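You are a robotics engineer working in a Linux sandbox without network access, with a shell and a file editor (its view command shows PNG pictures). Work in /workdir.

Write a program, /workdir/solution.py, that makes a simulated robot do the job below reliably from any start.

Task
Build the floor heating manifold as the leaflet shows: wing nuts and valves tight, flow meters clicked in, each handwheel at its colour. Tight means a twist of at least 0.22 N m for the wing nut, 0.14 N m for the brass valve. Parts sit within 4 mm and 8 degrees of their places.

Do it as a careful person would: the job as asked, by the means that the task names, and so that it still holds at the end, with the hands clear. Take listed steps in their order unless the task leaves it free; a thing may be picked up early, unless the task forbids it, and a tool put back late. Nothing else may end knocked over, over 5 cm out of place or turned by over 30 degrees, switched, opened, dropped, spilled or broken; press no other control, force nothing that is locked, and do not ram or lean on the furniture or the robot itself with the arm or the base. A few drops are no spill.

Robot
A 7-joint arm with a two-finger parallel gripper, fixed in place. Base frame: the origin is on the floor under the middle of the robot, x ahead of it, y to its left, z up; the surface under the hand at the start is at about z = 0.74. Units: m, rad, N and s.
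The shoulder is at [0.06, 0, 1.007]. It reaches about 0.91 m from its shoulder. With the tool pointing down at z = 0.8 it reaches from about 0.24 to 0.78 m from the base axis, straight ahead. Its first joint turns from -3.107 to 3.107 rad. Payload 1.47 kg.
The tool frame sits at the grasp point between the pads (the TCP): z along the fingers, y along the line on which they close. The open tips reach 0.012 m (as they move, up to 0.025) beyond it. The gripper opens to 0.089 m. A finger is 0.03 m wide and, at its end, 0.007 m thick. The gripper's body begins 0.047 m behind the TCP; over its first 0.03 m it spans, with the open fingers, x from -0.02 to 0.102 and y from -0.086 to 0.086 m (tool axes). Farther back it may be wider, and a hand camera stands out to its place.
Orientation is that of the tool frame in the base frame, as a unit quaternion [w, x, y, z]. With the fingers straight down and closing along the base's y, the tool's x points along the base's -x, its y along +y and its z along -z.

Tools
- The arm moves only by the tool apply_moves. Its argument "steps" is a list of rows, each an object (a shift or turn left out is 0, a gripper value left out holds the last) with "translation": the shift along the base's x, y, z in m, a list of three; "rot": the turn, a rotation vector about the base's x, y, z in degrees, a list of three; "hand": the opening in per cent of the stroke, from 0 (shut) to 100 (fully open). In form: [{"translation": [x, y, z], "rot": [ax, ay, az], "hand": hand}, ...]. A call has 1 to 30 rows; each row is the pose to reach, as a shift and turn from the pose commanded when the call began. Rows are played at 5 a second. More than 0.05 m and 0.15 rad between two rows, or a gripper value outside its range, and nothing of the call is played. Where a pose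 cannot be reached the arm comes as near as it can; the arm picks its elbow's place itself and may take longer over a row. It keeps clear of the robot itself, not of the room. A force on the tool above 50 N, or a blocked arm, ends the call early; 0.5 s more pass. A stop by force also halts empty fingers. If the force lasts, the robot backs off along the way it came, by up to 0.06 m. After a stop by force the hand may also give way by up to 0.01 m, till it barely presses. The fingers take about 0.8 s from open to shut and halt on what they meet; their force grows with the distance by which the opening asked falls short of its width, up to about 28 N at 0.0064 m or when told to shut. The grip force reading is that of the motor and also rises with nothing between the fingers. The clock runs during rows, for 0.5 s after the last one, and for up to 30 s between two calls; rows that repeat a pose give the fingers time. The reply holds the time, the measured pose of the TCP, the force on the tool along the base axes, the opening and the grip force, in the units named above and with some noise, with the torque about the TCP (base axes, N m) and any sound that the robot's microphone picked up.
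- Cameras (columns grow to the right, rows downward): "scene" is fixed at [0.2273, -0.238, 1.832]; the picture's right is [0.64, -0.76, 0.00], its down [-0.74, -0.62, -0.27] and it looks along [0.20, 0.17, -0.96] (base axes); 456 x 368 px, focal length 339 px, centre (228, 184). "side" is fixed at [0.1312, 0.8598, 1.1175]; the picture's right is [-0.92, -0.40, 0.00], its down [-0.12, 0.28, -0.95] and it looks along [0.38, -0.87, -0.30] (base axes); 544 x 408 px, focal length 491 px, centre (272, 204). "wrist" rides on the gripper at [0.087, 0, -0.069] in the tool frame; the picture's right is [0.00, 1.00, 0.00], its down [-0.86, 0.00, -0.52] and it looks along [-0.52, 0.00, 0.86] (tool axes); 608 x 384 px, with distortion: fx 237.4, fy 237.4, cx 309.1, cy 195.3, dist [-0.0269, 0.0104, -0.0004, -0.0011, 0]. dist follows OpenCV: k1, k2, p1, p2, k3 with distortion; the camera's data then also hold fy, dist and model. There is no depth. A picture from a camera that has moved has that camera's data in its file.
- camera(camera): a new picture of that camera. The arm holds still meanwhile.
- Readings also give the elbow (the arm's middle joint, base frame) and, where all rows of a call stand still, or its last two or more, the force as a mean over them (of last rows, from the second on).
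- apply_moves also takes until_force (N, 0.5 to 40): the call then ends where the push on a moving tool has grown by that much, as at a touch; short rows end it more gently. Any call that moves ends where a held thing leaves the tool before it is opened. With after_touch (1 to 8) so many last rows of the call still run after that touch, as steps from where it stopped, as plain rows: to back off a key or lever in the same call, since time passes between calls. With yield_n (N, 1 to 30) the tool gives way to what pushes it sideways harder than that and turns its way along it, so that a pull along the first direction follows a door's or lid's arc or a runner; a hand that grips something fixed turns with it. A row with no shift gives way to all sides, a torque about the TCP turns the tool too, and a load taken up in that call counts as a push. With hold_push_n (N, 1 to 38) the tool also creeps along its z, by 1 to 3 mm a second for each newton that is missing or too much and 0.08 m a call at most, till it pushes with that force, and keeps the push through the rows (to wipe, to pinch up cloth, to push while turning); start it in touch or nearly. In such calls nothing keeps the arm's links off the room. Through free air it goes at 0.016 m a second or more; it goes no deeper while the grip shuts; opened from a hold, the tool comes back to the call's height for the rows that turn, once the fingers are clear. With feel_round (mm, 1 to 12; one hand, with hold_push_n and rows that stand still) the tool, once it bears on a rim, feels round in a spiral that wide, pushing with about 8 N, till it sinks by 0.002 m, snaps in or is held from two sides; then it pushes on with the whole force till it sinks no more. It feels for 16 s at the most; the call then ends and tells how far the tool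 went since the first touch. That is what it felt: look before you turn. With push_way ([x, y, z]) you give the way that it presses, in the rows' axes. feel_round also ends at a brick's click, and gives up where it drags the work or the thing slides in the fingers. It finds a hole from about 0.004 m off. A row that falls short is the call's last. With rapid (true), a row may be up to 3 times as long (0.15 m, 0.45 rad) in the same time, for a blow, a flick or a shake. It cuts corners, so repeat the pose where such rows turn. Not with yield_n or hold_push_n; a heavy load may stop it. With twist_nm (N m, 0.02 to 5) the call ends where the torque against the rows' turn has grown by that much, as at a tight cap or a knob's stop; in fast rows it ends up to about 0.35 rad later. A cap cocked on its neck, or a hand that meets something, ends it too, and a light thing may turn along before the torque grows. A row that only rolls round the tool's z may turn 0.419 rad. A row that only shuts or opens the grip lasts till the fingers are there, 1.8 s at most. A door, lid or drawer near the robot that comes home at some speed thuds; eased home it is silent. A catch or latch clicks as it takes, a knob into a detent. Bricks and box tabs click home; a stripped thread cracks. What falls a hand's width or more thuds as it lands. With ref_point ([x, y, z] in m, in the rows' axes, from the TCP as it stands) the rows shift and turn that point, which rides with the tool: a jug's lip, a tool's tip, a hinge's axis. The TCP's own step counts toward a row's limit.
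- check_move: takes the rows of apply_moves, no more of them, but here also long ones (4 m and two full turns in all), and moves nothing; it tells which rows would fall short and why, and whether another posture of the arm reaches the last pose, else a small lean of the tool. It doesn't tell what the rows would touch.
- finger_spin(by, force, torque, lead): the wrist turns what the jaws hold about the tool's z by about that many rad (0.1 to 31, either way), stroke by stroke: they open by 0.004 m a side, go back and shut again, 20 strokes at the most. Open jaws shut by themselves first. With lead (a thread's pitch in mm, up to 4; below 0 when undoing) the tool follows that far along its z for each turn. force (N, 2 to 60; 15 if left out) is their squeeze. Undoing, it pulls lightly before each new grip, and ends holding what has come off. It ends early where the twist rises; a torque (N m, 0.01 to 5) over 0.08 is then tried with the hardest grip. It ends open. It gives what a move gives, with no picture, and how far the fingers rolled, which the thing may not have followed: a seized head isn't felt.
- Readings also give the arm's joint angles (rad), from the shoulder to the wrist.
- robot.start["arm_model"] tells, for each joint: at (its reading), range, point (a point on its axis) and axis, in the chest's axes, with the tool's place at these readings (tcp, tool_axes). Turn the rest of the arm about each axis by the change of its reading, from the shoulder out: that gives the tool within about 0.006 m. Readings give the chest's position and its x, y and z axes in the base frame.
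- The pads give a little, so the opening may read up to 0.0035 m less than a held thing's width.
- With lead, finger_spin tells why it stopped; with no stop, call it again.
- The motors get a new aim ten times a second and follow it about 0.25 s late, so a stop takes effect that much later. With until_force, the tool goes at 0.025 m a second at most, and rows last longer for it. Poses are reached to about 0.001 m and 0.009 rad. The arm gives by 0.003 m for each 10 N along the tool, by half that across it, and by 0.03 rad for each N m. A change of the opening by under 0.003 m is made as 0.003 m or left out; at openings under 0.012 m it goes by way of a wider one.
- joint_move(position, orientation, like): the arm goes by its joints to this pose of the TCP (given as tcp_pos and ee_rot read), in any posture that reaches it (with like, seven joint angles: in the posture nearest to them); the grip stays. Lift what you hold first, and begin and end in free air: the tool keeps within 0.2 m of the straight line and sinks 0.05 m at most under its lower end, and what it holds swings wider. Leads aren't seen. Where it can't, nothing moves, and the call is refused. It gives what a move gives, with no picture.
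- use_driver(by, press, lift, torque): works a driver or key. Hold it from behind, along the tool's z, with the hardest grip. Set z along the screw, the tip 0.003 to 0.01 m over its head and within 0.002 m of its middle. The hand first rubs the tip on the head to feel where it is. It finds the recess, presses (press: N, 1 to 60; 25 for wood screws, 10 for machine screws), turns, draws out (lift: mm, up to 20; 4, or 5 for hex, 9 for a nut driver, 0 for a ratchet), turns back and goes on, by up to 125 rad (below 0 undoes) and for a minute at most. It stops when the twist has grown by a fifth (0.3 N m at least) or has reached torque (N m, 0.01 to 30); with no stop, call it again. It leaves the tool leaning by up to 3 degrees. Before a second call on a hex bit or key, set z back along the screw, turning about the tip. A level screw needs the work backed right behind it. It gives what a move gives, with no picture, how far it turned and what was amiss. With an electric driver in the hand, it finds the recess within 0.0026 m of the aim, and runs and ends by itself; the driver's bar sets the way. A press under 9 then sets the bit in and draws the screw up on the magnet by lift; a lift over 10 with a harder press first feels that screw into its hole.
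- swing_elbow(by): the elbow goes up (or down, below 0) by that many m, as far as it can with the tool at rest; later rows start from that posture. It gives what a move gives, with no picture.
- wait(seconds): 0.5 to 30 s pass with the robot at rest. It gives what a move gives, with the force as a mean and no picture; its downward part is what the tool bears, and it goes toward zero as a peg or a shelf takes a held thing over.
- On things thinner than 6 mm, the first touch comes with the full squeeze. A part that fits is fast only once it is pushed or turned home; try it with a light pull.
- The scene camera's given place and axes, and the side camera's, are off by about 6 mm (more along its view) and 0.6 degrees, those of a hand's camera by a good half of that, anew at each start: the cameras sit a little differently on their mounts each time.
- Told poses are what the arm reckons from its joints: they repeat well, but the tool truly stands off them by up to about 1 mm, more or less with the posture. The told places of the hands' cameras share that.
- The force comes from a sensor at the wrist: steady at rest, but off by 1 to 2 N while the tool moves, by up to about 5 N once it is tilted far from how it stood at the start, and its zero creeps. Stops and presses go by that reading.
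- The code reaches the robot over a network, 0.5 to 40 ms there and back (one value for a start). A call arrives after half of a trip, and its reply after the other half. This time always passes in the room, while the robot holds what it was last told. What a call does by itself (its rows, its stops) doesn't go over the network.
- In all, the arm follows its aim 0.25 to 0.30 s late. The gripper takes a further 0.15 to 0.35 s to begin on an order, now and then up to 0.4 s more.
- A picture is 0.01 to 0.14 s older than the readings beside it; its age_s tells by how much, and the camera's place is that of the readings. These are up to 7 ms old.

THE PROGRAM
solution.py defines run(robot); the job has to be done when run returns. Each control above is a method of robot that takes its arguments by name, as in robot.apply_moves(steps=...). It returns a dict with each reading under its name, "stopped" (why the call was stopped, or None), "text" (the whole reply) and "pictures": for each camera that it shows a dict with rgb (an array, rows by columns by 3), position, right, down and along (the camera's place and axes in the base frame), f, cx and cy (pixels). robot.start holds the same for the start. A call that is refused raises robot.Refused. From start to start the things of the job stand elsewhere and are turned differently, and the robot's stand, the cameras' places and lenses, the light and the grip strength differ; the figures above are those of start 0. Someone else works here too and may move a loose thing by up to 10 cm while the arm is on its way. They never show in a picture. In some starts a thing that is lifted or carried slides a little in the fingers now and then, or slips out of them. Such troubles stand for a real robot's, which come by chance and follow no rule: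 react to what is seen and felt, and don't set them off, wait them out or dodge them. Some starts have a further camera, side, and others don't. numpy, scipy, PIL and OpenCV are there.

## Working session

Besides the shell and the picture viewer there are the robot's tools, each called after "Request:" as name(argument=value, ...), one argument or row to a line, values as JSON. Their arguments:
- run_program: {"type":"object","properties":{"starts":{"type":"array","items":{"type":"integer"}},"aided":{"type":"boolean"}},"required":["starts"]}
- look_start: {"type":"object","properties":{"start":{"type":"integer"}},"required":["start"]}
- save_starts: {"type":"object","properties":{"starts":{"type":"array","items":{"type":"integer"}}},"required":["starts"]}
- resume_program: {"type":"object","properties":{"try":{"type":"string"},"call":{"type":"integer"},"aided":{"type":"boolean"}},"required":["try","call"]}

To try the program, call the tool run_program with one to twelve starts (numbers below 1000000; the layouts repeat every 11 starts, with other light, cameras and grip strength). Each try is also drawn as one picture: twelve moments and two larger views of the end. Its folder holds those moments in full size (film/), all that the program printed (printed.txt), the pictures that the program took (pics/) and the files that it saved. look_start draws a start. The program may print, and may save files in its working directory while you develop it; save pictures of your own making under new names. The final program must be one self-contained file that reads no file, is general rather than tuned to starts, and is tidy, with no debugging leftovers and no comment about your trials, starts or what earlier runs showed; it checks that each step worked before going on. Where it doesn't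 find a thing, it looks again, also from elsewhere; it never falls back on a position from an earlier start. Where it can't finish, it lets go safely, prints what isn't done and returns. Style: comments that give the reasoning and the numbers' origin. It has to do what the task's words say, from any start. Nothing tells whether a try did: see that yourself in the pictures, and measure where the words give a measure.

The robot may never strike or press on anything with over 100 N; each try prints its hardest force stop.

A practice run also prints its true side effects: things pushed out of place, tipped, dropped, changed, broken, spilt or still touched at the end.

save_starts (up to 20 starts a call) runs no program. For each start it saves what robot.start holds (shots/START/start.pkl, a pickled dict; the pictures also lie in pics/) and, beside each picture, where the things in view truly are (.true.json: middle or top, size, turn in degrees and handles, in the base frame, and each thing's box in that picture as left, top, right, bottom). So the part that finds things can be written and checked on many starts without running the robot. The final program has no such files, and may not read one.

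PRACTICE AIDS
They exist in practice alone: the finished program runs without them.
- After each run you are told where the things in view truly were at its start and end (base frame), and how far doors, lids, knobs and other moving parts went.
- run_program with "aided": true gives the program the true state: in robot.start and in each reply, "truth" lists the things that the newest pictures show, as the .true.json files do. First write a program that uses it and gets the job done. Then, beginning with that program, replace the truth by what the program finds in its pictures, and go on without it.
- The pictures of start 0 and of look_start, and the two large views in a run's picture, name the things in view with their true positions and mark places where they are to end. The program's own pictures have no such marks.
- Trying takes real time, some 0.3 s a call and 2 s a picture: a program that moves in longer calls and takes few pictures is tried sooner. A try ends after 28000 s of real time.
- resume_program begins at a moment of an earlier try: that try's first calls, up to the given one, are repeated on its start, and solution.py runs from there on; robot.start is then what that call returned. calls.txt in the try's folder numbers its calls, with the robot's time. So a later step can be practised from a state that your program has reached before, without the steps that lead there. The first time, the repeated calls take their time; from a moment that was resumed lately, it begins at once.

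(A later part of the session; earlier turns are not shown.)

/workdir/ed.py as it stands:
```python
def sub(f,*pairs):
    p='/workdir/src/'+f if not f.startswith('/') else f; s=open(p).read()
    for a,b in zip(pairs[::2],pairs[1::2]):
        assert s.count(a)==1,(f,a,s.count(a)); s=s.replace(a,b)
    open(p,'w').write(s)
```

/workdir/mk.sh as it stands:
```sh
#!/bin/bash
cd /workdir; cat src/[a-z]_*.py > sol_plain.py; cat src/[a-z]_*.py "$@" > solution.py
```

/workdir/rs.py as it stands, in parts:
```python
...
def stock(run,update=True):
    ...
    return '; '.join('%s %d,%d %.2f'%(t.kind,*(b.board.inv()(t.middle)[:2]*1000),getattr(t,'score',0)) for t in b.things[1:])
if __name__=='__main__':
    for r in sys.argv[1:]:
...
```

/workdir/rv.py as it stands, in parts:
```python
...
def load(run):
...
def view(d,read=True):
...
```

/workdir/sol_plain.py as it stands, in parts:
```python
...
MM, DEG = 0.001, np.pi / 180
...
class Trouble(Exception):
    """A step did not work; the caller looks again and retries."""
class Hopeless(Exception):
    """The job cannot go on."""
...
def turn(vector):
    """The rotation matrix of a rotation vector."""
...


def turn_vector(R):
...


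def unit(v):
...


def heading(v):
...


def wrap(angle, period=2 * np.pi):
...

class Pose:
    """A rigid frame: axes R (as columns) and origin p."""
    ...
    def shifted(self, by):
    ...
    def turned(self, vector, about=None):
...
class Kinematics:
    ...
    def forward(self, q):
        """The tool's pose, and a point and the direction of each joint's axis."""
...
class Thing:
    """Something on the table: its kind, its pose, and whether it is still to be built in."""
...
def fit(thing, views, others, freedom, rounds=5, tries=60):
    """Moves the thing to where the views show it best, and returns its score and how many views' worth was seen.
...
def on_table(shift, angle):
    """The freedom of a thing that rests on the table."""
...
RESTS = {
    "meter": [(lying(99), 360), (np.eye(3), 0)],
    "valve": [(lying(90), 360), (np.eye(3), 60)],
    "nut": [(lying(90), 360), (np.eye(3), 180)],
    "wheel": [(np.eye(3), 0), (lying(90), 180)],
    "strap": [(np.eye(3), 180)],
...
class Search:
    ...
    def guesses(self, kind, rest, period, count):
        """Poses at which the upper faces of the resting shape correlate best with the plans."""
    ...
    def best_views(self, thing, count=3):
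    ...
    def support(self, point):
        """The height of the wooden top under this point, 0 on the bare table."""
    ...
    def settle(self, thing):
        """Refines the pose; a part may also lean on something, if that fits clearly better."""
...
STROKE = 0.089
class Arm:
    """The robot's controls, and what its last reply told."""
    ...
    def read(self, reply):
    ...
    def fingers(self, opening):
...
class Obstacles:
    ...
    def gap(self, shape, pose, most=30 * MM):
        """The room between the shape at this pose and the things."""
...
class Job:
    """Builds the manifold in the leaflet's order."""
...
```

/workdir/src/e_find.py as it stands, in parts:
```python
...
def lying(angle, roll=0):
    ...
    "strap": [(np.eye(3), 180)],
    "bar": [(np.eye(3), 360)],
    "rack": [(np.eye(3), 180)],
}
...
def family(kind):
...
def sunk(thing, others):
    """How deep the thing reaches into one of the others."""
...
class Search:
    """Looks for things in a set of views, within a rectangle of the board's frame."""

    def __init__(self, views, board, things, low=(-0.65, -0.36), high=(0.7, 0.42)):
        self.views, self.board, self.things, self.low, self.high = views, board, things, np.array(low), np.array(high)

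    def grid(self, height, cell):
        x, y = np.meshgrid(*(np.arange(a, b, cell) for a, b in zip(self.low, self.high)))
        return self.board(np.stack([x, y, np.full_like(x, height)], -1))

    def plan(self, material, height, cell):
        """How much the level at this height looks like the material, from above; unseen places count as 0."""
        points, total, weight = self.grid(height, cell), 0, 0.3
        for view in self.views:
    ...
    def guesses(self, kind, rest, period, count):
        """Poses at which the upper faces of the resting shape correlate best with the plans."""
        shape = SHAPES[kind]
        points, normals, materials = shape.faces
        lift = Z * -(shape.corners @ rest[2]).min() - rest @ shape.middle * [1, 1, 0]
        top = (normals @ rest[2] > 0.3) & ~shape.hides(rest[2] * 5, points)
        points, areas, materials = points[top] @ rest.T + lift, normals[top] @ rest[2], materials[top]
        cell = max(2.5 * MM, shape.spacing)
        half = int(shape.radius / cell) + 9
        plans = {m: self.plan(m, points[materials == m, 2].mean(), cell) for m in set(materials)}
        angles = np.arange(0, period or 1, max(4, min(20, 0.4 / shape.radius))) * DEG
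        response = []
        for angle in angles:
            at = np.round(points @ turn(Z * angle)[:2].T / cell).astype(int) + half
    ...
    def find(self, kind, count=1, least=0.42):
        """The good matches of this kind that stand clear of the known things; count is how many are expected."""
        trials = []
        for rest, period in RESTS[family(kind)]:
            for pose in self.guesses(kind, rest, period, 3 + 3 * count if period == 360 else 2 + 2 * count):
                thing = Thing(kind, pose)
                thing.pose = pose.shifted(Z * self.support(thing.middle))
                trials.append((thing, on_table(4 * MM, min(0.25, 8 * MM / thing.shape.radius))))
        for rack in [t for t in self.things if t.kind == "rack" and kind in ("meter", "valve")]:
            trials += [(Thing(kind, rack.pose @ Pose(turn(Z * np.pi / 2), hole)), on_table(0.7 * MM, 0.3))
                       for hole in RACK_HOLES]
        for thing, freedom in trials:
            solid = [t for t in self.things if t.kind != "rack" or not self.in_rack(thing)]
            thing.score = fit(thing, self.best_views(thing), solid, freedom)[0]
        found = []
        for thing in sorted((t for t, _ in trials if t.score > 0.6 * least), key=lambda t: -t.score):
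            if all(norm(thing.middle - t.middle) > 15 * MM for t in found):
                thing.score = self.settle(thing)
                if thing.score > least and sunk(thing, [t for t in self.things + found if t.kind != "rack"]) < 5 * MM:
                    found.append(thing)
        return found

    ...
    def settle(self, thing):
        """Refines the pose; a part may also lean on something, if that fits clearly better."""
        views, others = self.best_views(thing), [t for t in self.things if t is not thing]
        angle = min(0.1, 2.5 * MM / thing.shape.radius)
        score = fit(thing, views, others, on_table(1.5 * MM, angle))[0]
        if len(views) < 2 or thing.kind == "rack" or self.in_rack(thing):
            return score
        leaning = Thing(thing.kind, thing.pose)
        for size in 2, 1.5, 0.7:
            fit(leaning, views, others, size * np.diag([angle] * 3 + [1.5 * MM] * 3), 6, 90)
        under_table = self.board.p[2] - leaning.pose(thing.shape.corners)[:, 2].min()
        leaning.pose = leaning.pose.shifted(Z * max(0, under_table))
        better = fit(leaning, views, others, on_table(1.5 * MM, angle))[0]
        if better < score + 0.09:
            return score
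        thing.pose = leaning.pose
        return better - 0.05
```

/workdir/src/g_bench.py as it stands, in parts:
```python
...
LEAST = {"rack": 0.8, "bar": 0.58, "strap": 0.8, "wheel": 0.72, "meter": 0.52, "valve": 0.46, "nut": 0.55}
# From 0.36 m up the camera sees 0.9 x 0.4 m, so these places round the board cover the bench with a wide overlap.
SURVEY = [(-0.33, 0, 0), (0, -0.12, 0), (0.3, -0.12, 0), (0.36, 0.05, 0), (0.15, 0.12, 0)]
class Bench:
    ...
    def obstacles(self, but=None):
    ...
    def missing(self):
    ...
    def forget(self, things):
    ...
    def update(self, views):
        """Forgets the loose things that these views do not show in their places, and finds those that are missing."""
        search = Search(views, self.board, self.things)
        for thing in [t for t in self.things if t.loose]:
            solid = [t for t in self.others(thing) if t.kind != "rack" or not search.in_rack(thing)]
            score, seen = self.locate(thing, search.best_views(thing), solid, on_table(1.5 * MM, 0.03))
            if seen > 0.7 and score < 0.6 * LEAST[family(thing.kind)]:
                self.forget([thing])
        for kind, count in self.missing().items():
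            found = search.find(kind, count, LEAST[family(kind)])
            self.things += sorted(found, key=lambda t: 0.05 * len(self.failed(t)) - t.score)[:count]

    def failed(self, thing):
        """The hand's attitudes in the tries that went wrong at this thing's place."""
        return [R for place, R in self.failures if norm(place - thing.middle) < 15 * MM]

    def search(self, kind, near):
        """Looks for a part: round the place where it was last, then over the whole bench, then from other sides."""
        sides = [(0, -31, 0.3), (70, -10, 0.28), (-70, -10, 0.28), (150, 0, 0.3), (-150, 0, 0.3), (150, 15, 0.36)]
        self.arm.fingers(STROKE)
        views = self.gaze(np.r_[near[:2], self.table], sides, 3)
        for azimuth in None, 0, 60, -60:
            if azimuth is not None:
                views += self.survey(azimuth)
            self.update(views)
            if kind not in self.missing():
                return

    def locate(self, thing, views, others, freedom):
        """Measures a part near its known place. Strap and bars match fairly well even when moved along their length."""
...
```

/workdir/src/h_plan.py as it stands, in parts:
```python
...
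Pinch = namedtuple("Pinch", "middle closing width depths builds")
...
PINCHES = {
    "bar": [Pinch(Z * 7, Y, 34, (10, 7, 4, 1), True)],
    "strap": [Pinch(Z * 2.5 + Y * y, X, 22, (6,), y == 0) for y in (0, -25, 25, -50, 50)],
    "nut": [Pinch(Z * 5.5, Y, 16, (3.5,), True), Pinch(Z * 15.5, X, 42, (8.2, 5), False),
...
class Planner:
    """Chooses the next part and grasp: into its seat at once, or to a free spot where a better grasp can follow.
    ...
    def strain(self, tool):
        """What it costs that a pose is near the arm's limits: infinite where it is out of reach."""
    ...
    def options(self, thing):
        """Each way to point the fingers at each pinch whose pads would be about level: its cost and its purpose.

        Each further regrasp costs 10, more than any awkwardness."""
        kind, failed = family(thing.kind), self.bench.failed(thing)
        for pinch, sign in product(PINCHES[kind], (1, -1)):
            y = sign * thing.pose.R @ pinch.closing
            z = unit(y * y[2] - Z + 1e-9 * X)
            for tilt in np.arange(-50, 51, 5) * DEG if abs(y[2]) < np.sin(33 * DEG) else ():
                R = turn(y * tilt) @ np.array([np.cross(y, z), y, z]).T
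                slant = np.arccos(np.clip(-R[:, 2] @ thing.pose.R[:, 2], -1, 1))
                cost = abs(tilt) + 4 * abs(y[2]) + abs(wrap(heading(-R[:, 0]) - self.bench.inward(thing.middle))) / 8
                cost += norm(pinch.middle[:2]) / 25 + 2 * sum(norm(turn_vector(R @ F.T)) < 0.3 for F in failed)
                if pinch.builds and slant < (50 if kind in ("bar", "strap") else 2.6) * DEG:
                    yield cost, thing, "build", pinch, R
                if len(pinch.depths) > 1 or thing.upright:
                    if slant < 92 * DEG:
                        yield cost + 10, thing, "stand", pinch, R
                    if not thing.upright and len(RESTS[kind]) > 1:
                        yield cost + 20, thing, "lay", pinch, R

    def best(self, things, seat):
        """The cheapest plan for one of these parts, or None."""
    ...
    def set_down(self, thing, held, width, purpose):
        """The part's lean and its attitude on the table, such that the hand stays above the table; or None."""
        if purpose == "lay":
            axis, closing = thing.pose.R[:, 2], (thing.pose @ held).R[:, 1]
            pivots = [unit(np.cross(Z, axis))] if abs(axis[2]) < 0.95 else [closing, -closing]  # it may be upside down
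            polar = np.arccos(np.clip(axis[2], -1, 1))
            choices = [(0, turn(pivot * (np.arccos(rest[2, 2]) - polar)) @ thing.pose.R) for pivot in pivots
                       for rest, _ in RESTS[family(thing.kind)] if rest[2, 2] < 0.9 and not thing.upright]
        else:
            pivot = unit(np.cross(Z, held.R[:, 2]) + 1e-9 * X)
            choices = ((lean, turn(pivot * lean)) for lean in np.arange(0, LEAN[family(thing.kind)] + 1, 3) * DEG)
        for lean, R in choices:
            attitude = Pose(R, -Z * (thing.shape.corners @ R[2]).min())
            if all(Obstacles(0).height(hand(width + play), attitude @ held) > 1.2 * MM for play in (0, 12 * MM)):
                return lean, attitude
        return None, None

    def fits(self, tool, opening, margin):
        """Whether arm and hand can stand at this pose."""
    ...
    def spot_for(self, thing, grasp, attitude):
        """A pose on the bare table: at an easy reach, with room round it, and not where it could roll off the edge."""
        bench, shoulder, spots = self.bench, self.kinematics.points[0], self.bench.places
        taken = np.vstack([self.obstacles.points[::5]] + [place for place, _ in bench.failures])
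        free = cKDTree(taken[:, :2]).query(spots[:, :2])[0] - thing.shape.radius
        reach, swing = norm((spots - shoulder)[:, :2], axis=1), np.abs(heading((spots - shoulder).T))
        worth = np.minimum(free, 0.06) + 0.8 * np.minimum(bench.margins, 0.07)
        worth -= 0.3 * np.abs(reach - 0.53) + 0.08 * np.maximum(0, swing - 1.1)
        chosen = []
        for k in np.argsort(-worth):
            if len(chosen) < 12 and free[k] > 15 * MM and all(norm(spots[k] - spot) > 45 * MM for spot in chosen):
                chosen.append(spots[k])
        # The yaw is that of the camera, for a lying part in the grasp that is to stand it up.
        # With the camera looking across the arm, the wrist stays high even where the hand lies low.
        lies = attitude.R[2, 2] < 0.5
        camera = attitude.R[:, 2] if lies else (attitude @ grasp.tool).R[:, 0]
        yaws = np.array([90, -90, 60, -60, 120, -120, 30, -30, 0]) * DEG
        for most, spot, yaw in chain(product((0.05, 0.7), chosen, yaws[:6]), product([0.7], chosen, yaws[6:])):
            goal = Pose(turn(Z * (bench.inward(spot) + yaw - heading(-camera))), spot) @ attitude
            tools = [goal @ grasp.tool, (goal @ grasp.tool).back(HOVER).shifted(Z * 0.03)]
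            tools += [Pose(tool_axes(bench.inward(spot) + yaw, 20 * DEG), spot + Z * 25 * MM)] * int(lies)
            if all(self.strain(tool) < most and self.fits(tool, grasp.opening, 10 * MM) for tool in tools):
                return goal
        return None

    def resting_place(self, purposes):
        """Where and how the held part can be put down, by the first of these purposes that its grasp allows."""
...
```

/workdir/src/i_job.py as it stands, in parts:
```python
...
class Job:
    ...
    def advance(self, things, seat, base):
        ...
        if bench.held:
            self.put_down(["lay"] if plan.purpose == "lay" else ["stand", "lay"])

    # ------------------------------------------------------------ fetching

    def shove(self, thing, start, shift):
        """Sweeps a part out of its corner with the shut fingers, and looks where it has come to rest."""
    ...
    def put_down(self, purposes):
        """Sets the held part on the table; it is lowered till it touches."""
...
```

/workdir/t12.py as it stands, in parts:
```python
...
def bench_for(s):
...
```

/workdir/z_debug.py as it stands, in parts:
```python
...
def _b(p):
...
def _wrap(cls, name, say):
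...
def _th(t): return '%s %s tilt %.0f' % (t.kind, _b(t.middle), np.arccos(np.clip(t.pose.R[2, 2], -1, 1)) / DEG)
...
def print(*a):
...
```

View /workdir/v/a.png

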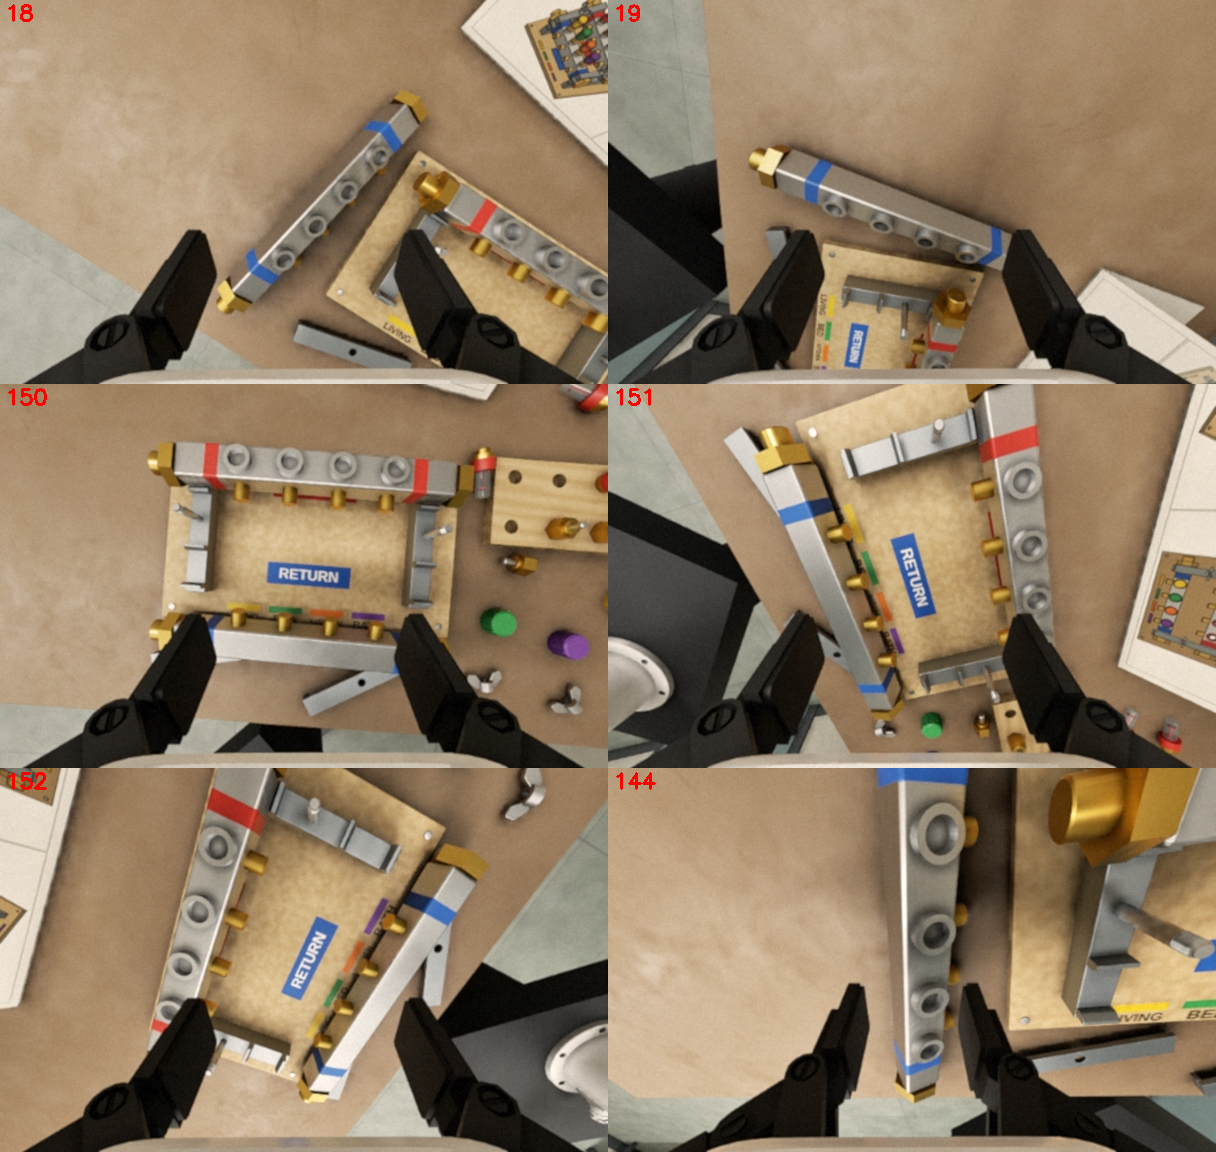

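```bash
cd /workdir && cat > x19.py <<'EOF'
import glob,re,collections
C=collections.Counter(); K=collections.Counter(); runs=0; lifts=0
for f in sorted(glob.glob('runs/01[6-9]_*/log.txt')+glob.glob('runs/02[025-9]_*/log.txt')):
    L=open(f).read().split('\n'); runs+=1; kind=None; t0=None; held=False
    for i,l in enumerate(L):
        if l.startswith('best ') and 'None' not in l: kind=l.split()[1]; purpose=l.split()[-2]
        m=re.match(r'\s+#(\d+) t(\d+) (\S+).*?\[(\S+) (\S+) (\S+)\].* o (\S+)',l)
        if not m: continue
        who,o,t=m.group(3),float(m.group(7)),int(m.group(2))
        if who.startswith('fingers<pick') and i+1<len(L) and 'swing' not in L[i+1] and 'reach<' not in L[i+1]:
            if o>2: held=True; t0=t; lifts+=1; prev=None
        elif who.startswith('fingers'): held=False
        elif held and o<2:
            held=False; C[who.split('<')[0]+'<'+who.split('<')[1]]+=1; K[kind]+=1; print(f[5:17],kind,purpose,'+%ds'%(t-t0),who[:22],m.group(4),m.group(5),m.group(6))
print(runs,lifts,C,K)
EOF
python3 x19.py
```

```text
016_start7/l strap 68.0] +3s reach<travel<fasten -121.4 -202.0 140.6
019_start101 valve stand +3s reach<travel<put_down 205.8 -36.2 137.7
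019_start101 valve stand +2s pick<install<build -292.2 -115.1 55.5
019_start103 valve stand +2s pick<install<build 386.7 -58.7 55.7
019_start106 strap build +2s pick<install<build -326.3 -51.1 55.8
019_start110 nut lay +1s pick<install<build 118.9 -144.2 53.0
020_start115 valve build +3s reach<travel<fasten 293.2 26.2 199.3
020_start115 valve build +5s swing<travel<fasten 209.7 31.2 202.8
020_start117 meter stand +3s reach<travel<put_down 283.9 218.2 169.8
020_start117 valve lay +3s reach<travel<put_down 195.0 -2.4 110.4
020_start117 valve stand +4s reach<travel<put_down 221.5 -62.2 139.8
020_start121 valve build +1s pick<advance<install 298.1 26.6 70.1
022_start122 meter stand +4s reach<travel<put_down 505.4 -87.5 199.7
022_start129 meter build +5s swing<travel<fasten 50.8 71.5 170.0
022_start129 valve build +2s pick<advance<install 575.1 -134.2 60.1
022_start130 valve stand +4s reach<travel<put_down 252.4 -28.9 169.8
025_start125 valve lay +2s pick<advance<install 235.4 -17.0 51.8
025_start131 valve build +3s reach<travel<fasten 237.6 18.8 163.8
025_start131 valve build +7s swing<travel<fasten 162.5 41.6 191.7
025_start131 valve build +2s pick<advance<install 551.0 -10.1 59.6
025_start135 blue build +3s reach<travel<fasten -261.3 -18.5 169.0
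025_start135 blue build +6s reach<travel<fasten -0.1 -51.3 158.1
025_start136 valve build +2s pick<advance<install 449.8 -83.0 62.1
025_start137 meter stand +2s pick<advance<install 192.4 129.8 56.4
025_start139 valve build +3s pick<advance<install 292.0 25.0 71.4
51 1230 Counter({'reach<travel': 11, 'pick<advance': 7, 'pick<install': 4, 'swing<travel': 3}) Counter({'valve': 16, 'meter': 4, 'strap': 2, 'blue': 2, 'nut': 1})
```

```bash
cd /workdir && cat rs.py; cat > /tmp/e1.py <<'EOF'
from ed import sub
sub('e_find.py','''    "bar": [(np.eye(3), 360)],
''','''    "bar": [(lying(angle), 360) for angle in (0, 30, 90, 139, 180, -108, -66)],
''',
'''            fit(leaning, views, others, size * np.diag([angle] * 3 + [1.5 * MM] * 3), 6, 90)
''','''            fit(leaning, views, others, size * freedom, 6, 90)
''',
'''        leaning = Thing(thing.kind, thing.pose)
''','''        leaning, freedom = Thing(thing.kind, thing.pose), np.diag([angle] * 3 + [1.5 * MM] * 3)
        freedom[:3, :3] += (0.1 - angle) * np.outer(thing.length, thing.length)  # a long thing may well have rolled
''')
EOF
python3 /tmp/e1.py; ./mk.sh; cat > x20.py <<'EOF'
from rv import *
import time
def roll(t): return np.degrees(np.arctan2(t.pose.R[2,1],t.pose.R[2,2]))
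def test(a):
    run,pics,kinds=a; D=load(run); Vs=[]
    last=D[pics[-1]+1]
    for n in pics:
        d=dict(D[n]); d['colour']=last['colour']; v,T,h=view(d)
        Vs.append(v)
    T=[Thing(k,Pose(R,p),l) for k,R,p,l,h in last['things']]; board=T[0].pose
    if pics[0]<13:
        told=None; m=[float(x) for x in open(sorted(glob.glob('runs/'+run))[-1]+'/log.txt').read().split('mount [')[1].split(']')[0].split()]
        return
    o=run+' %d'%pics[0]
    for kind in kinds:
        S=Search(Vs,board,[t for t in T if t.kind!=kind]); t0=time.time(); F=S.find(kind,1,0.5)
        o+=' | '+'; '.join('%.2f %s yaw %.0f roll %.0f'%(t.score,np.round(t.middle*1000),heading(t.pose.R[:,0])/DEG,roll(t)) for t in F)+' %.0fs'%(time.time()-t0)
    print(o,flush=True)
if __name__=='__main__':
    from multiprocessing import Pool
    with Pool(2) as p: p.map(test,[('025_start135',list(range(a,b)),['blue bar']) for a,b in ((18,21),(18,26),(36,39),(145,148),(150,153),(150,158),(168,171))],1)
EOF
OMP_NUM_THREADS=1 python3 x20.py
```

```text
# replay of take_stock from a run's pictures
from rv import *
import time
class FA: pass
def stock(run,update=True):
    D=load(run); L=open(glob.glob(f'runs/{run}*')[0]+'/log.txt').read()
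    import re
    m=re.search(r'take_stock board \[(.*?)\] (\S+)',L); p=np.array(m.group(1).split(),float)*MM
    n=int(re.findall(r'pic (\d+)',L[:L.index('\nupdate')])[-1])
    vs=[]
    for k in range(2,n+1):
        v=view(D[k],False)[0]; v.told=v.camera; vs.append(v)
    a=FA(); a.kinematics=Kinematics(pickle.load(open('shots/0/start.pkl','rb'))); b=Bench(a)
    close,wide=vs[:-5],vs[-5:]
    b.find_board=lambda: Pose(turn(Z*float(m.group(2))*DEG),p)
    q=[[],close]; b.gaze=lambda *a: q.pop(0); w=[wide]; b.survey=lambda *a: w.pop(0) if w else []
    if not update: b.update=lambda v:None
    try: b.take_stock()
    except Exception as e:
        if update: raise
    return b,close,wide
def show(b):
    return '; '.join('%s %d,%d %.2f'%(t.kind,*(b.board.inv()(t.middle)[:2]*1000),getattr(t,'score',0)) for t in b.things[1:])
if __name__=='__main__':
    for r in sys.argv[1:]:
        b,close,wide=stock(r); print(r,b.missing(),show(b))
def bench_at(run,pic,first=14):
    D=load(run); s=int(run.split('start')[1]); a=FA(); a.kinematics=Kinematics(pickle.load(open(f'shots/{s%11}/start.pkl','rb'))); b=Bench(a)
    v,T,h=view(D[pic],False); b.things=T; b.board=T[0].pose; b.table=b.board.p[2]
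    b.places,b.margins=stock(run)[0].places,stock(run)[0].margins; return b,h,D
025_start135 18 | 0.81 [189. 512. 762.] yaw 35 roll 30 18s
025_start135 18 | 0.81 [189. 512. 762.] yaw 35 roll 30 21s
025_start135 36 | 0.57 [188. 514. 768.] yaw 35 roll -66 11s
025_start135 145 | 0.82 [184. 518. 762.] yaw 35 roll 0 16s
025_start135 150 | 0.65 [281. 277. 768.] yaw -46 roll 103 14s
025_start135 168 | 0.58 [295. 265. 767.] yaw 134 roll 90 11s
025_start135 150 | 0.65 [281. 277. 768.] yaw -46 roll 103 19s
```

```bash
cd /workdir && cat > /tmp/x4.py <<'EOF'
from x20 import *
def test(a):
    run,pics,kind=a; D=load(run); Vs=[view(D[n])[0] for n in pics]
    T=[Thing(k,Pose(R,p),l) for k,R,p,l,h in D[pics[-1]+1]['things'] if k!=kind]; S=Search(Vs,T[0].pose,T); o='%d\n'%pics[0]; t0=time.time()
    for rest,period in RESTS['bar']:
        C=[]
        for pose in S.guesses(kind,rest,period,4):
            t=Thing(kind,pose); t.pose=pose.shifted(Z*S.support(t.middle)); t.score=fit(t,S.best_views(t),T,on_table(4*MM,8*MM/t.shape.radius))[0]; C.append(t)
        for t in sorted(C,key=lambda t:-t.score)[:2]:
            r0=roll(t); s=S.settle(t); o+='  %4.0f %.2f -> %.2f %s yaw %.0f roll %.0f'%(r0,t.score,s,np.round(t.middle*1000),heading(t.pose.R[:,0])/DEG,roll(t))
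        o+='\n'
    print(o,time.time()-t0)
from multiprocessing import Pool
with Pool(2) as p: p.map(test,[('025_start135',list(range(a,b)),'blue bar') for a,b in ((150,153),(145,148))],1)
EOF
OMP_NUM_THREADS=1 python3 /tmp/x4.py
```

```text
150
     0 0.35 -> 0.60 [296. 269. 776.] yaw 135 roll -14     0 0.35 -> 0.56 [278. 273. 772.] yaw -45 roll 14
    30 0.37 -> 0.47 [278. 273. 773.] yaw -46 roll 34    30 0.36 -> 0.37 [289. 262. 762.] yaw 134 roll 30
    90 0.59 -> 0.65 [281. 277. 768.] yaw -46 roll 103    90 0.55 -> 0.62 [297. 269. 769.] yaw 134 roll 76
   139 0.37 -> 0.49 [291. 264. 768.] yaw 134 roll 144   139 0.34 -> 0.35 [278. 274. 761.] yaw -47 roll 139
   180 0.49 -> 0.75 [286. 282. 771.] yaw -46 roll -167   180 0.44 -> 0.67 [291. 263. 769.] yaw 134 roll 167
  -108 0.38 -> 0.51 [290. 263. 774.] yaw 135 roll -105  -108 0.32 -> 0.55 [284. 279. 779.] yaw -46 roll -77
   -66 0.40 -> 0.51 [283. 278. 779.] yaw -46 roll -69   -66 0.23 -> 0.25 [291. 260. 768.] yaw 141 roll -66
 15.68644380569458
145
     0 0.82 -> 0.82 [184. 518. 762.] yaw 35 roll 0     0 0.75 -> 0.75 [191. 536. 762.] yaw -145 roll 0
    30 0.53 -> 0.77 [184. 519. 763.] yaw 35 roll 2    30 0.49 -> 0.64 [193. 535. 763.] yaw -145 roll 6
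    90 0.45 -> 0.45 [183. 518. 767.] yaw 36 roll 90    90 0.43 -> 0.43 [188. 532. 767.] yaw -145 roll 90
   139 0.43 -> 0.52 [197. 530. 763.] yaw -145 roll 172   139 0.42 -> 0.43 [178. 526. 761.] yaw 35 roll 139
   180 0.64 -> 0.64 [197. 528. 762.] yaw -145 roll 180   180 0.61 -> 0.61 [178. 526. 762.] yaw 35 roll 180
  -108 0.59 -> 0.60 [181. 523. 765.] yaw 34 roll -108  -108 0.59 -> 0.60 [195. 531. 765.] yaw -146 roll -108
   -66 0.52 -> 0.60 [180. 525. 768.] yaw 35 roll -88   -66 0.52 -> 0.54 [197. 527. 768.] yaw -145 roll -66
 16.054596185684204
```

```bash
cd /workdir && cat > /tmp/x5.py <<'EOF'
from rv import *
def one(r):
    r=r.split('/')[1]; D=load(r); out=[]
    for n,d in D.items():
        if d['who']!='confirm' or n>200: continue
        tool=Pose(*d['tool']); w=[k for k,R,p,l,h in d['things'] if 'bar' in k and l and norm(p-tool(Z*0.07))<0.05]
        if len(w)!=1: continue
        v,T,h=view(d); t=[t for t in T if t.kind==w[0]][0]; O=[o for o in T if o is not t and o.kind!='rack']; s=[]
        for ax in (0*Z,*t.pose.R.T):
            u=Thing(t.kind,t.pose.turned(ax*np.pi))
            for size in 1,0.4: sc=fit(u,[v],O,size*on_table(3*MM,0.018),tries=90)[0]
            s.append(round(float(sc),2))
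        out.append((round(s[0]-max(s[1:]),2),r[:3]+r[9:],n,s))
    return out
from multiprocessing import Pool
with Pool(2) as p: R=sorted(sum(p.map(one,sorted(glob.glob('runs/02[25]_start*')),1),[]))
print(len(R)); [print(x) for x in R[:10]]; print(np.percentile([x[0] for x in R],[25,50,75]), np.percentile([x[3][0] for x in R],[0,3,10,50]))
EOF
OMP_NUM_THREADS=1 python3 /tmp/x5.py
```

```text
105
(-0.24, '022119', 16, [0.91, 0.94, 1.15, 0.81])
(-0.22, '022119', 14, [0.91, 0.95, 1.13, 0.88])
(-0.2, '022122', 15, [0.89, 0.94, 1.09, 0.82])
(-0.2, '025126', 15, [0.86, 0.87, 1.06, 0.75])
(-0.17, '022130', 13, [0.92, 0.92, 1.09, 0.85])
(-0.17, '025133', 13, [0.89, 0.89, 1.06, 0.81])
(-0.16, '025126', 13, [0.94, 0.99, 1.1, 0.86])
(-0.15, '022126', 13, [0.96, 0.96, 1.11, 0.86])
(-0.15, '025125', 15, [0.82, 0.76, 0.97, 0.69])
(-0.15, '025136', 14, [0.85, 0.85, 1.0, 0.77])
[-0.12 -0.09 -0.06] [0.01   0.4296 0.714  0.84  ]
```

```bash
cd /workdir && cat > /tmp/e1.py <<'EOF'
from ed import sub
sub('e_find.py','''    """Looks for things in a set of views, within a rectangle of the board's frame."""

    def __init__(self, views, board, things, low=(-0.65, -0.36), high=(0.7, 0.42)):
        self.views, self.board, self.things, self.low, self.high = views, board, things, np.array(low), np.array(high)
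''','''    """Looks for things in a set of views: all over the table or, given a level, at that height over the board."""

    def __init__(self, views, board, things, level=0.0):
        self.views, self.board, self.things, self.level = views, board, things, level
        self.low, self.high = np.array([(-0.35, -0.25), (0.35, 0.25)] if level else [(-0.65, -0.36), (0.7, 0.42)])
''',
'''        lift = Z * -(shape.corners @ rest[2]).min() - rest @ shape.middle * [1, 1, 0]
''','''        lift = Z * (self.level - (shape.corners @ rest[2]).min()) - rest @ shape.middle * [1, 1, 0]
''',
'''                thing.pose = pose.shifted(Z * self.support(thing.middle))
''','''                thing.pose = pose if self.level else pose.shifted(Z * self.support(thing.middle))
''',
'''        found = []
        for thing in sorted((t for t, _ in trials if t.score > 0.6 * least), key=lambda t: -t.score):
''','''        likely, found = sorted((t for t, _ in trials if t.score > 0.5 * least), key=lambda t: -t.score), []
        # A bar that lies askew on something matches much alike in all its rests, till each of them has settled.
        for thing in likely[:12] if likely and likely[0].is_long and likely[0].score < 1.22 * least else ():
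            thing.score = self.settle(thing)
        for thing in sorted((t for t in likely if t.score > 0.6 * least), key=lambda t: -t.score):
''')
sub('g_bench.py','''        for kind, count in self.missing().items():
            found = search.find(kind, count, LEAST[family(kind)])
            self.things += sorted(found, key=lambda t: 0.05 * len(self.failed(t)) - t.score)[:count]
''','''        for kind, count in self.missing().items():
            least, levels = LEAST[family(kind)], PERCHES.get(family(kind), ()) if self.failures or self.begun else ()
            found = search.find(kind, count, least)
            for level in levels if sum(t.score > 1.22 * least for t in found) < count else ():
                found += Search(views, self.board, self.things, level * MM).find(kind, count, least)
            for thing in sorted(found, key=lambda t: 0.05 * len(self.failed(t)) - t.score):
                if kind in self.missing() and sunk(thing, [t for t in self.things if t.kind != "rack"]) < 5 * MM:
                    self.things.append(thing)
'''.replace(' if self.failures or self.begun else ()',''),
'''# From 0.36 m up''','''# A bar or strap that has fallen may lie on the saddles or on the bars: the heights of its underside there, in mm.
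PERCHES = {"bar": (32, 45, 68), "strap": (32, 59, 68)}
# From 0.36 m up''')
sub('h_plan.py','''    "bar": [Pinch(Z * 7, Y, 34, (10, 7, 4, 1), True)],
''','''    # A bar that has rolled is taken by whichever flats, port or corners then face sideways.
    "bar": [Pinch(Z * 7, Y, 34, (10, 7, 4, 1), True), Pinch(Z * -7, Y, 34, (4, 1), False),
            *(Pinch(X * x + Y * 7 + Z * 4.25, Z, 42.5, (7, 4), False) for x in (-25, 25)),
            *(Pinch(X * x - Y * 7 + Z * 4.25, Z, 42.5, (7, 4), False) for x in (-25, 25)),
            Pinch(0 * Z, unit(Y + Z), 46, (5, 3.5), False)],
''',
'''            for tilt in np.arange(-50, 51, 5) * DEG if abs(y[2]) < np.sin(33 * DEG) else ():
''','''            level = abs(y[2]) < np.sin((48 if kind == "bar" else 33) * DEG)
            for tilt in np.arange(-50, 51, 5) * DEG if level else ():
''',
'''        if purpose == "lay":
            axis, closing''','''        if purpose == "lay" and family(thing.kind) == "bar":
            # It is rolled toward upright as far as the hand can lean. From 102 degrees on it tips away from its
            # outlets, so it goes the other way round; 35 degrees take it over to its next rest.
            roll = wrap(np.arctan2(*thing.pose.R[2, 1:]) + 75 * DEG) - 75 * DEG
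            choices = [(left, lying(np.sign(roll) * left / DEG)) for left in np.arange(0, abs(roll) - 35 * DEG, 0.1)]
        elif purpose == "lay":
            axis, closing''',
'''        free = cKDTree(taken[:, :2]).query(spots[:, :2])[0] - thing.shape.radius
''','''        free = cKDTree(taken[:, :2]).query(spots[:, :2])[0] - thing.shape.radius
        least = -0.6 * thing.shape.radius if thing.is_long else 15 * MM  # a long thing needs less than its circle
''',
'''free[k] > 15 * MM and''','''free[k] > least and''',
'''        lies = attitude.R[2, 2] < 0.5
''','''        lies = attitude.R[2, 2] < 0.5 and not thing.is_long
''',
'''            if all(self.strain(tool) < most and self.fits(tool, grasp.opening, 10 * MM) for tool in tools):
''','''            if (self.obstacles.gap(thing.shape, goal) > 12 * MM
                    and all(self.strain(tool) < most and self.fits(tool, grasp.opening, 10 * MM) for tool in tools)):
''')
sub('i_job.py','''            self.put_down(["lay"] if plan.purpose == "lay" else ["stand", "lay"])
''','''            self.put_down(["lay"] if plan.purpose == "lay" else ["stand", "lay"])
            if plan.thing.is_long and plan.purpose == "lay":  # it rolls on into its next rest
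                bench.forget([plan.thing])
                bench.search(plan.thing.kind, plan.thing.middle)
''')
EOF
python3 /tmp/e1.py; ./mk.sh; cat > /tmp/x1.py <<'EOF'
from t12 import *
def roll(t): return np.degrees(np.arctan2(t.pose.R[2,1],t.pose.R[2,2]))
def one(s):
  b=bench_for(s); pl=Planner(b); out=''
  for kind,y in ('red bar',52),('blue bar',-52):
    w=[t for t in b.things if t.kind==kind][0]; seat=b.board@Pose(p=(0,y*MM,0.051)); P=w.pose
    for r in (30,90,139,180,-108,-72,-60):
        R=turn(Z*heading(P.R[:,0]))@lying(r); w.pose=Pose(R,np.r_[P.p[:2],b.table-(w.shape.corners@R[2]).min()]); t0=time.time()
        p=pl.best([w],seat)
        if not p: out+=' %d:NONE(%.0fs)'%(r,time.time()-t0); continue
        out+=' %d:%s w%.0f'%(r,p.purpose,p.grasp.width*1000)
        if p.purpose!='build':
            b.held,b.grasp=w,p.grasp; b.arm.pose=w.pose@p.grasp.tool; w.pose=pl.resting_place(['lay'] if p.purpose=='lay' else ['stand','lay']); b.held=None; out+='>%.0f'%roll(w)
        out+='(%.0fs)'%(time.time()-t0)
    w.pose=seat; w.loose=False; out+='\n '
  print(s,out)
from multiprocessing import Pool
with Pool(2) as p: p.map(one,[0,3,5,6],1)
EOF
OMP_NUM_THREADS=1 timeout 570 python3 /tmp/x1.py
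```

```text
3  30:build w34(0s) 90:lay w42>40(4s) 139:lay w34>-132(5s) 180:lay w34>-126(3s) -108:lay w42>-46(3s) -72:lay w42>-34(1s) -60:lay w46>-17(1s)
  30:build w34(0s) 90:lay w42>40(5s) 139:lay w34>-126(3s) 180:lay w34>-126(3s) -108:lay w42>-40(2s) -72:lay w46>-17(1s) -60:lay w46>-17(1s)
 
5  30:build w34(0s) 90:lay w42>40(5s) 139:NONE(2s) 180:lay w34>-132(4s) -108:lay w42>-46(2s) -72:NONE(1s) -60:lay w46>-23(1s)
  30:build w34(0s) 90:lay w42>40(4s) 139:lay w34>-132(3s) 180:lay w34>-126(3s) -108:lay w42>-46(2s) -72:lay w46>-17(1s) -60:lay w46>-17(1s)
 
0  30:build w34(1s) 90:lay w42>40(5s) 139:lay w34>-132(5s) 180:lay w34>-126(3s) -108:lay w42>-40(2s) -72:lay w46>-17(1s) -60:lay w46>-17(1s)
  30:build w34(0s) 90:lay w42>40(5s) 139:lay w34>-126(3s) 180:lay w34>-126(3s) -108:lay w42>-40(2s) -72:lay w46>-17(1s) -60:lay w46>-17(1s)
 
6  30:build w34(0s) 90:lay w42>40(4s) 139:NONE(1s) 180:lay w34>-126(3s) -108:lay w42>-40(2s) -72:lay w42>-34(2s) -60:lay w46>-17(1s)
  30:build w34(0s) 90:lay w42>40(4s) 139:lay w34>-132(5s) 180:lay w34>-126(3s) -108:lay w42>-40(2s) -72:lay w46>-17(1s) -60:lay w46>-17(1s)
 
```

```bash
cd /workdir && cat > /tmp/e1.py <<'EOF'
from ed import sub
sub('e_find.py','''            if all(norm(thing.middle - t.middle) > 15 * MM for t in found):
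''','''            if all(norm(thing.middle - t.middle) > 15 * MM for t in self.things + found if t.kind == kind):
''')
sub('h_plan.py','''            # It is rolled toward upright as far as the hand can lean. From 102 degrees on it tips away from its
            # outlets, so it goes the other way round; 35 degrees take it over to its next rest.
''','''            # It is rolled toward upright as far as the hand can lean; 35 degrees take it over to its next rest.
            # Beyond 105 degrees it would have to climb over its outlets, so it goes the other way round.
''')
EOF
python3 /tmp/e1.py; ./mk.sh; cat > /tmp/x6.py <<'EOF'
from rs import *
def roll(t): return np.degrees(np.arctan2(t.pose.R[2,1],t.pose.R[2,2]))
def one(r):
    r=r.split('/')[1]; t0=time.time(); b,close,wide=stock(r); t1=time.time()-t0
    D=load(r); ref=[Thing(k,Pose(R,p)) for k,R,p,l,h in [d for d in D.values() if d['who']=='confirm'][0]['things'] if 'bar' in k or k=='strap']
    o=r[:3]+r[9:]+' %.0fs %s'%(t1,b.missing() or '')
    for t in b.things:
        if 'bar' in t.kind or t.kind=='strap':
            e=min((norm(t.middle-u.middle)+(0.01*norm(turn_vector(t.pose.R@u.pose.R.T)) if 'bar' in t.kind else 0)) for u in ref if u.kind==t.kind); o+=' %.2f'%t.score+(' OFF%.0f'%(e*1000) if e>0.004 else '')
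    o+=' ghosts'
    for kind in 'blue bar','strap':
        o+=' '+str([round(float(max([0]+[t.score for t in Search(wide,b.board,b.things,l*MM).find(kind,1,0.4)])),2) for l in PERCHES[family(kind)]])
    print(o,flush=True)
from multiprocessing import Pool
with Pool(2) as p: p.map(one,sorted(glob.glob('runs/025_start*')),1)
EOF
OMP_NUM_THREADS=1 timeout 1500 python3 /tmp/x6.py
```

```text
025125 68s  0.75 0.80 1.11 0.92 ghosts [0.0, 0.44, 0.0] [0.85, 0.79, 0.81]
025126 93s  0.86 0.61 0.95 0.90 OFF35 ghosts [0.0, 0.0, 0.0] [0.72, 0.8, 0.77]
025131 84s  0.66 0.76 1.11 1.10 ghosts [0.0, 0.0, 0.0] [0.85, 0.87, 0.89]
025132 63s  0.76 0.80 1.08 1.03 ghosts [0.0, 0.42, 0.0] [0.92, 0.82, 0.84]
025133 83s  0.69 0.82 1.13 1.03 ghosts [0.0, 0.0, 0.0] [0.73, 0.65, 0.64]
025134 86s  0.70 0.82 1.20 1.07 ghosts [0.0, 0.0, 0.0] [0.84, 0.84, 0.78]
025135 65s  0.73 0.80 1.15 1.04 ghosts [0.0, 0.0, 0.0] [0.93, 0.81, 0.8]
025136 73s  0.78 0.82 1.12 0.96 ghosts [0.0, 0.4, 0.0] [0.78, 0.84, 0.82]
025137 70s  0.88 0.76 1.04 0.93 ghosts [0.0, 0.0, 0.0] [0.68, 0.89, 0.9]
025138 60s  0.75 0.81 1.11 1.06 ghosts [0.0, 0.0, 0.0] [1.03, 0.82, 0.82]
Still running in the background as job /tmp/bash_jobs.1000/cb583444d136 (pid 8674).
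```

```bash
cd /workdir && kill -- -$(cat /tmp/bash_jobs.1000/cb583444d136/pid) 2>/dev/null; cat > /tmp/e1.py <<'EOF'
from ed import sub
sub('g_bench.py','''            least, levels = LEAST[family(kind)], PERCHES.get(family(kind), ())
            found = search.find(kind, count, least)
            for level in levels if sum(t.score > 1.22 * least for t in found) < count else ():
                found += Search(views, self.board, self.things, level * MM).find(kind, count, least)
            for thing in sorted(found, key=lambda t: 0.05 * len(self.failed(t)) - t.score):
                if kind in self.missing() and sunk(thing, [t for t in self.things if t.kind != "rack"]) < 5 * MM:
                    self.things.append(thing)
''','''            found = search.find(kind, count, LEAST[family(kind)])
            self.things += sorted(found, key=lambda t: 0.05 * len(self.failed(t)) - t.score)[:count]

    def find_perched(self, kind, views):
        """Looks for a part that has fallen on top of what is built. Its steel and brass mislead, so this comes last."""
        found, built = [], self.obstacles()
        for level in PERCHES.get(family(kind), (68,)):
            found += Search(views, self.board, self.things, level * MM).find(kind, 1, LEAST[family(kind)])
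        found = [t for t in found if built.gap(t.shape, t.pose) < 4 * MM and not self.failed(t)]
        self.things += sorted(found, key=lambda t: -t.score)[:1]
''',
'''            self.update(views)
            if kind not in self.missing():
''','''            self.update(views)
            if azimuth is not None and kind in self.missing():
                self.find_perched(kind, views)
            if kind not in self.missing():
''',
'''# A bar or strap that has fallen may lie on the saddles or on the bars: the heights of its underside there, in mm.
PERCHES = {"bar": (32, 45, 68), "strap": (32, 59, 68)}
''','''# A part that has fallen may lie on the bars, 68 mm up; these also in or on the saddles, or with lips hanging down.
PERCHES = {"bar": (32, 45, 68), "strap": (59, 68)}
''')
EOF
python3 /tmp/e1.py; cat > z_drop.py <<'EOF'
# ---- fault injection (practice only)
_D = {'rng': None, 'done': {}, 'armed': None}
def _drop(arm, shift):
    L('INJECT', _S['job'].bench.held.kind, _D['armed'], _b(arm.pose.p))
    o = 100 * (arm.opening + 4 * MM) / STROKE
    rows = [{'translation': (shift * k / 4).tolist(), 'hand': o} for k in (1, 2, 3, 4, 4)]
    arm.read(arm.robot.apply_moves(steps=rows)); arm.fingers(0); _D['armed'] = None
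    if arm.opening < 2 * MM: raise Trouble('injected')
_pick0 = Job.pick
def _pick(s, plan, seat):
    p = _pick0(s, plan, seat); _D['armed'] = None
    if _D['rng'] is None: _D['rng'] = np.random.default_rng(int(abs(s.bench.mount.p[0]) * 1e7) + _SEED)
    if p:
        k = family(p.thing.kind); n = _D['done'].get(k, 0); r = _D['rng']
        if n < _QUOTA[k] and r.random() < 0.7:
            _D['done'][k] = n + 1; _D['armed'] = ('rise', r.uniform(0.3, 1)) if r.random() < 0.45 else ('swing', r.uniform(0.1, 1.1))
    return p
Job.pick = _pick
_swing0, _reach0 = Arm.swing, Arm.reach
def _reach(s, target, *a, **k):
    if _D['armed'] and _D['armed'][0] == 'rise' and _sys._getframe(1).f_code.co_name == 'travel' and _S['job'].bench.held:
        _reach0(s, s.pose.shifted((target.p - s.pose.p) * _D['armed'][1] * 0.8)); _drop(s, (target.p - s.pose.p) * 0.8)
    return _reach0(s, target, *a, **k)
def _swing(s, path):
    if _D['armed'] and _D['armed'][0] == 'swing' and _S['job'].bench.held:
        f = min(1, _D['armed'][1]); at = lambda f: path[0] + (path[-1] - path[0]) * min(1, max(0.01, f))
        whole = norm(s.kinematics.forward(path[-1])[0].p - s.pose.p) + 1e-3; d = 0.04 / whole
        _swing0(s, np.linspace(path[0], at(f - d), 5)); sh = s.kinematics.forward(at(f + d))[0].p - s.pose.p
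        _drop(s, sh * min(1, 0.1 / (norm(sh) + 1e-9)))
    return _swing0(s, path)
Arm.reach, Arm.swing = _reach, _swing
_wrap(Bench, 'find_perched', lambda s, a, r: '%s -> %s' % (a[0], a[0] not in s.missing() and _th(s.things[-1]) + ' %.2f' % s.things[-1].score))
EOF
cat > z_q1.py <<'EOF'
_SEED = 1; _QUOTA = {'bar': 4, 'strap': 3, 'nut': 0, 'meter': 0, 'valve': 0, 'wheel': 0}
_install0 = Job.install
def _install(s, kind, *a):
    if kind == 'nut': raise Hopeless('end of test')
    return _install0(s, kind, *a)
Job.install = _install
EOF
./mk.sh z_debug.py z_drop.py z_q1.py; python3 -c "import solution"; rm -f log.txt
```

```text
(no output)
```

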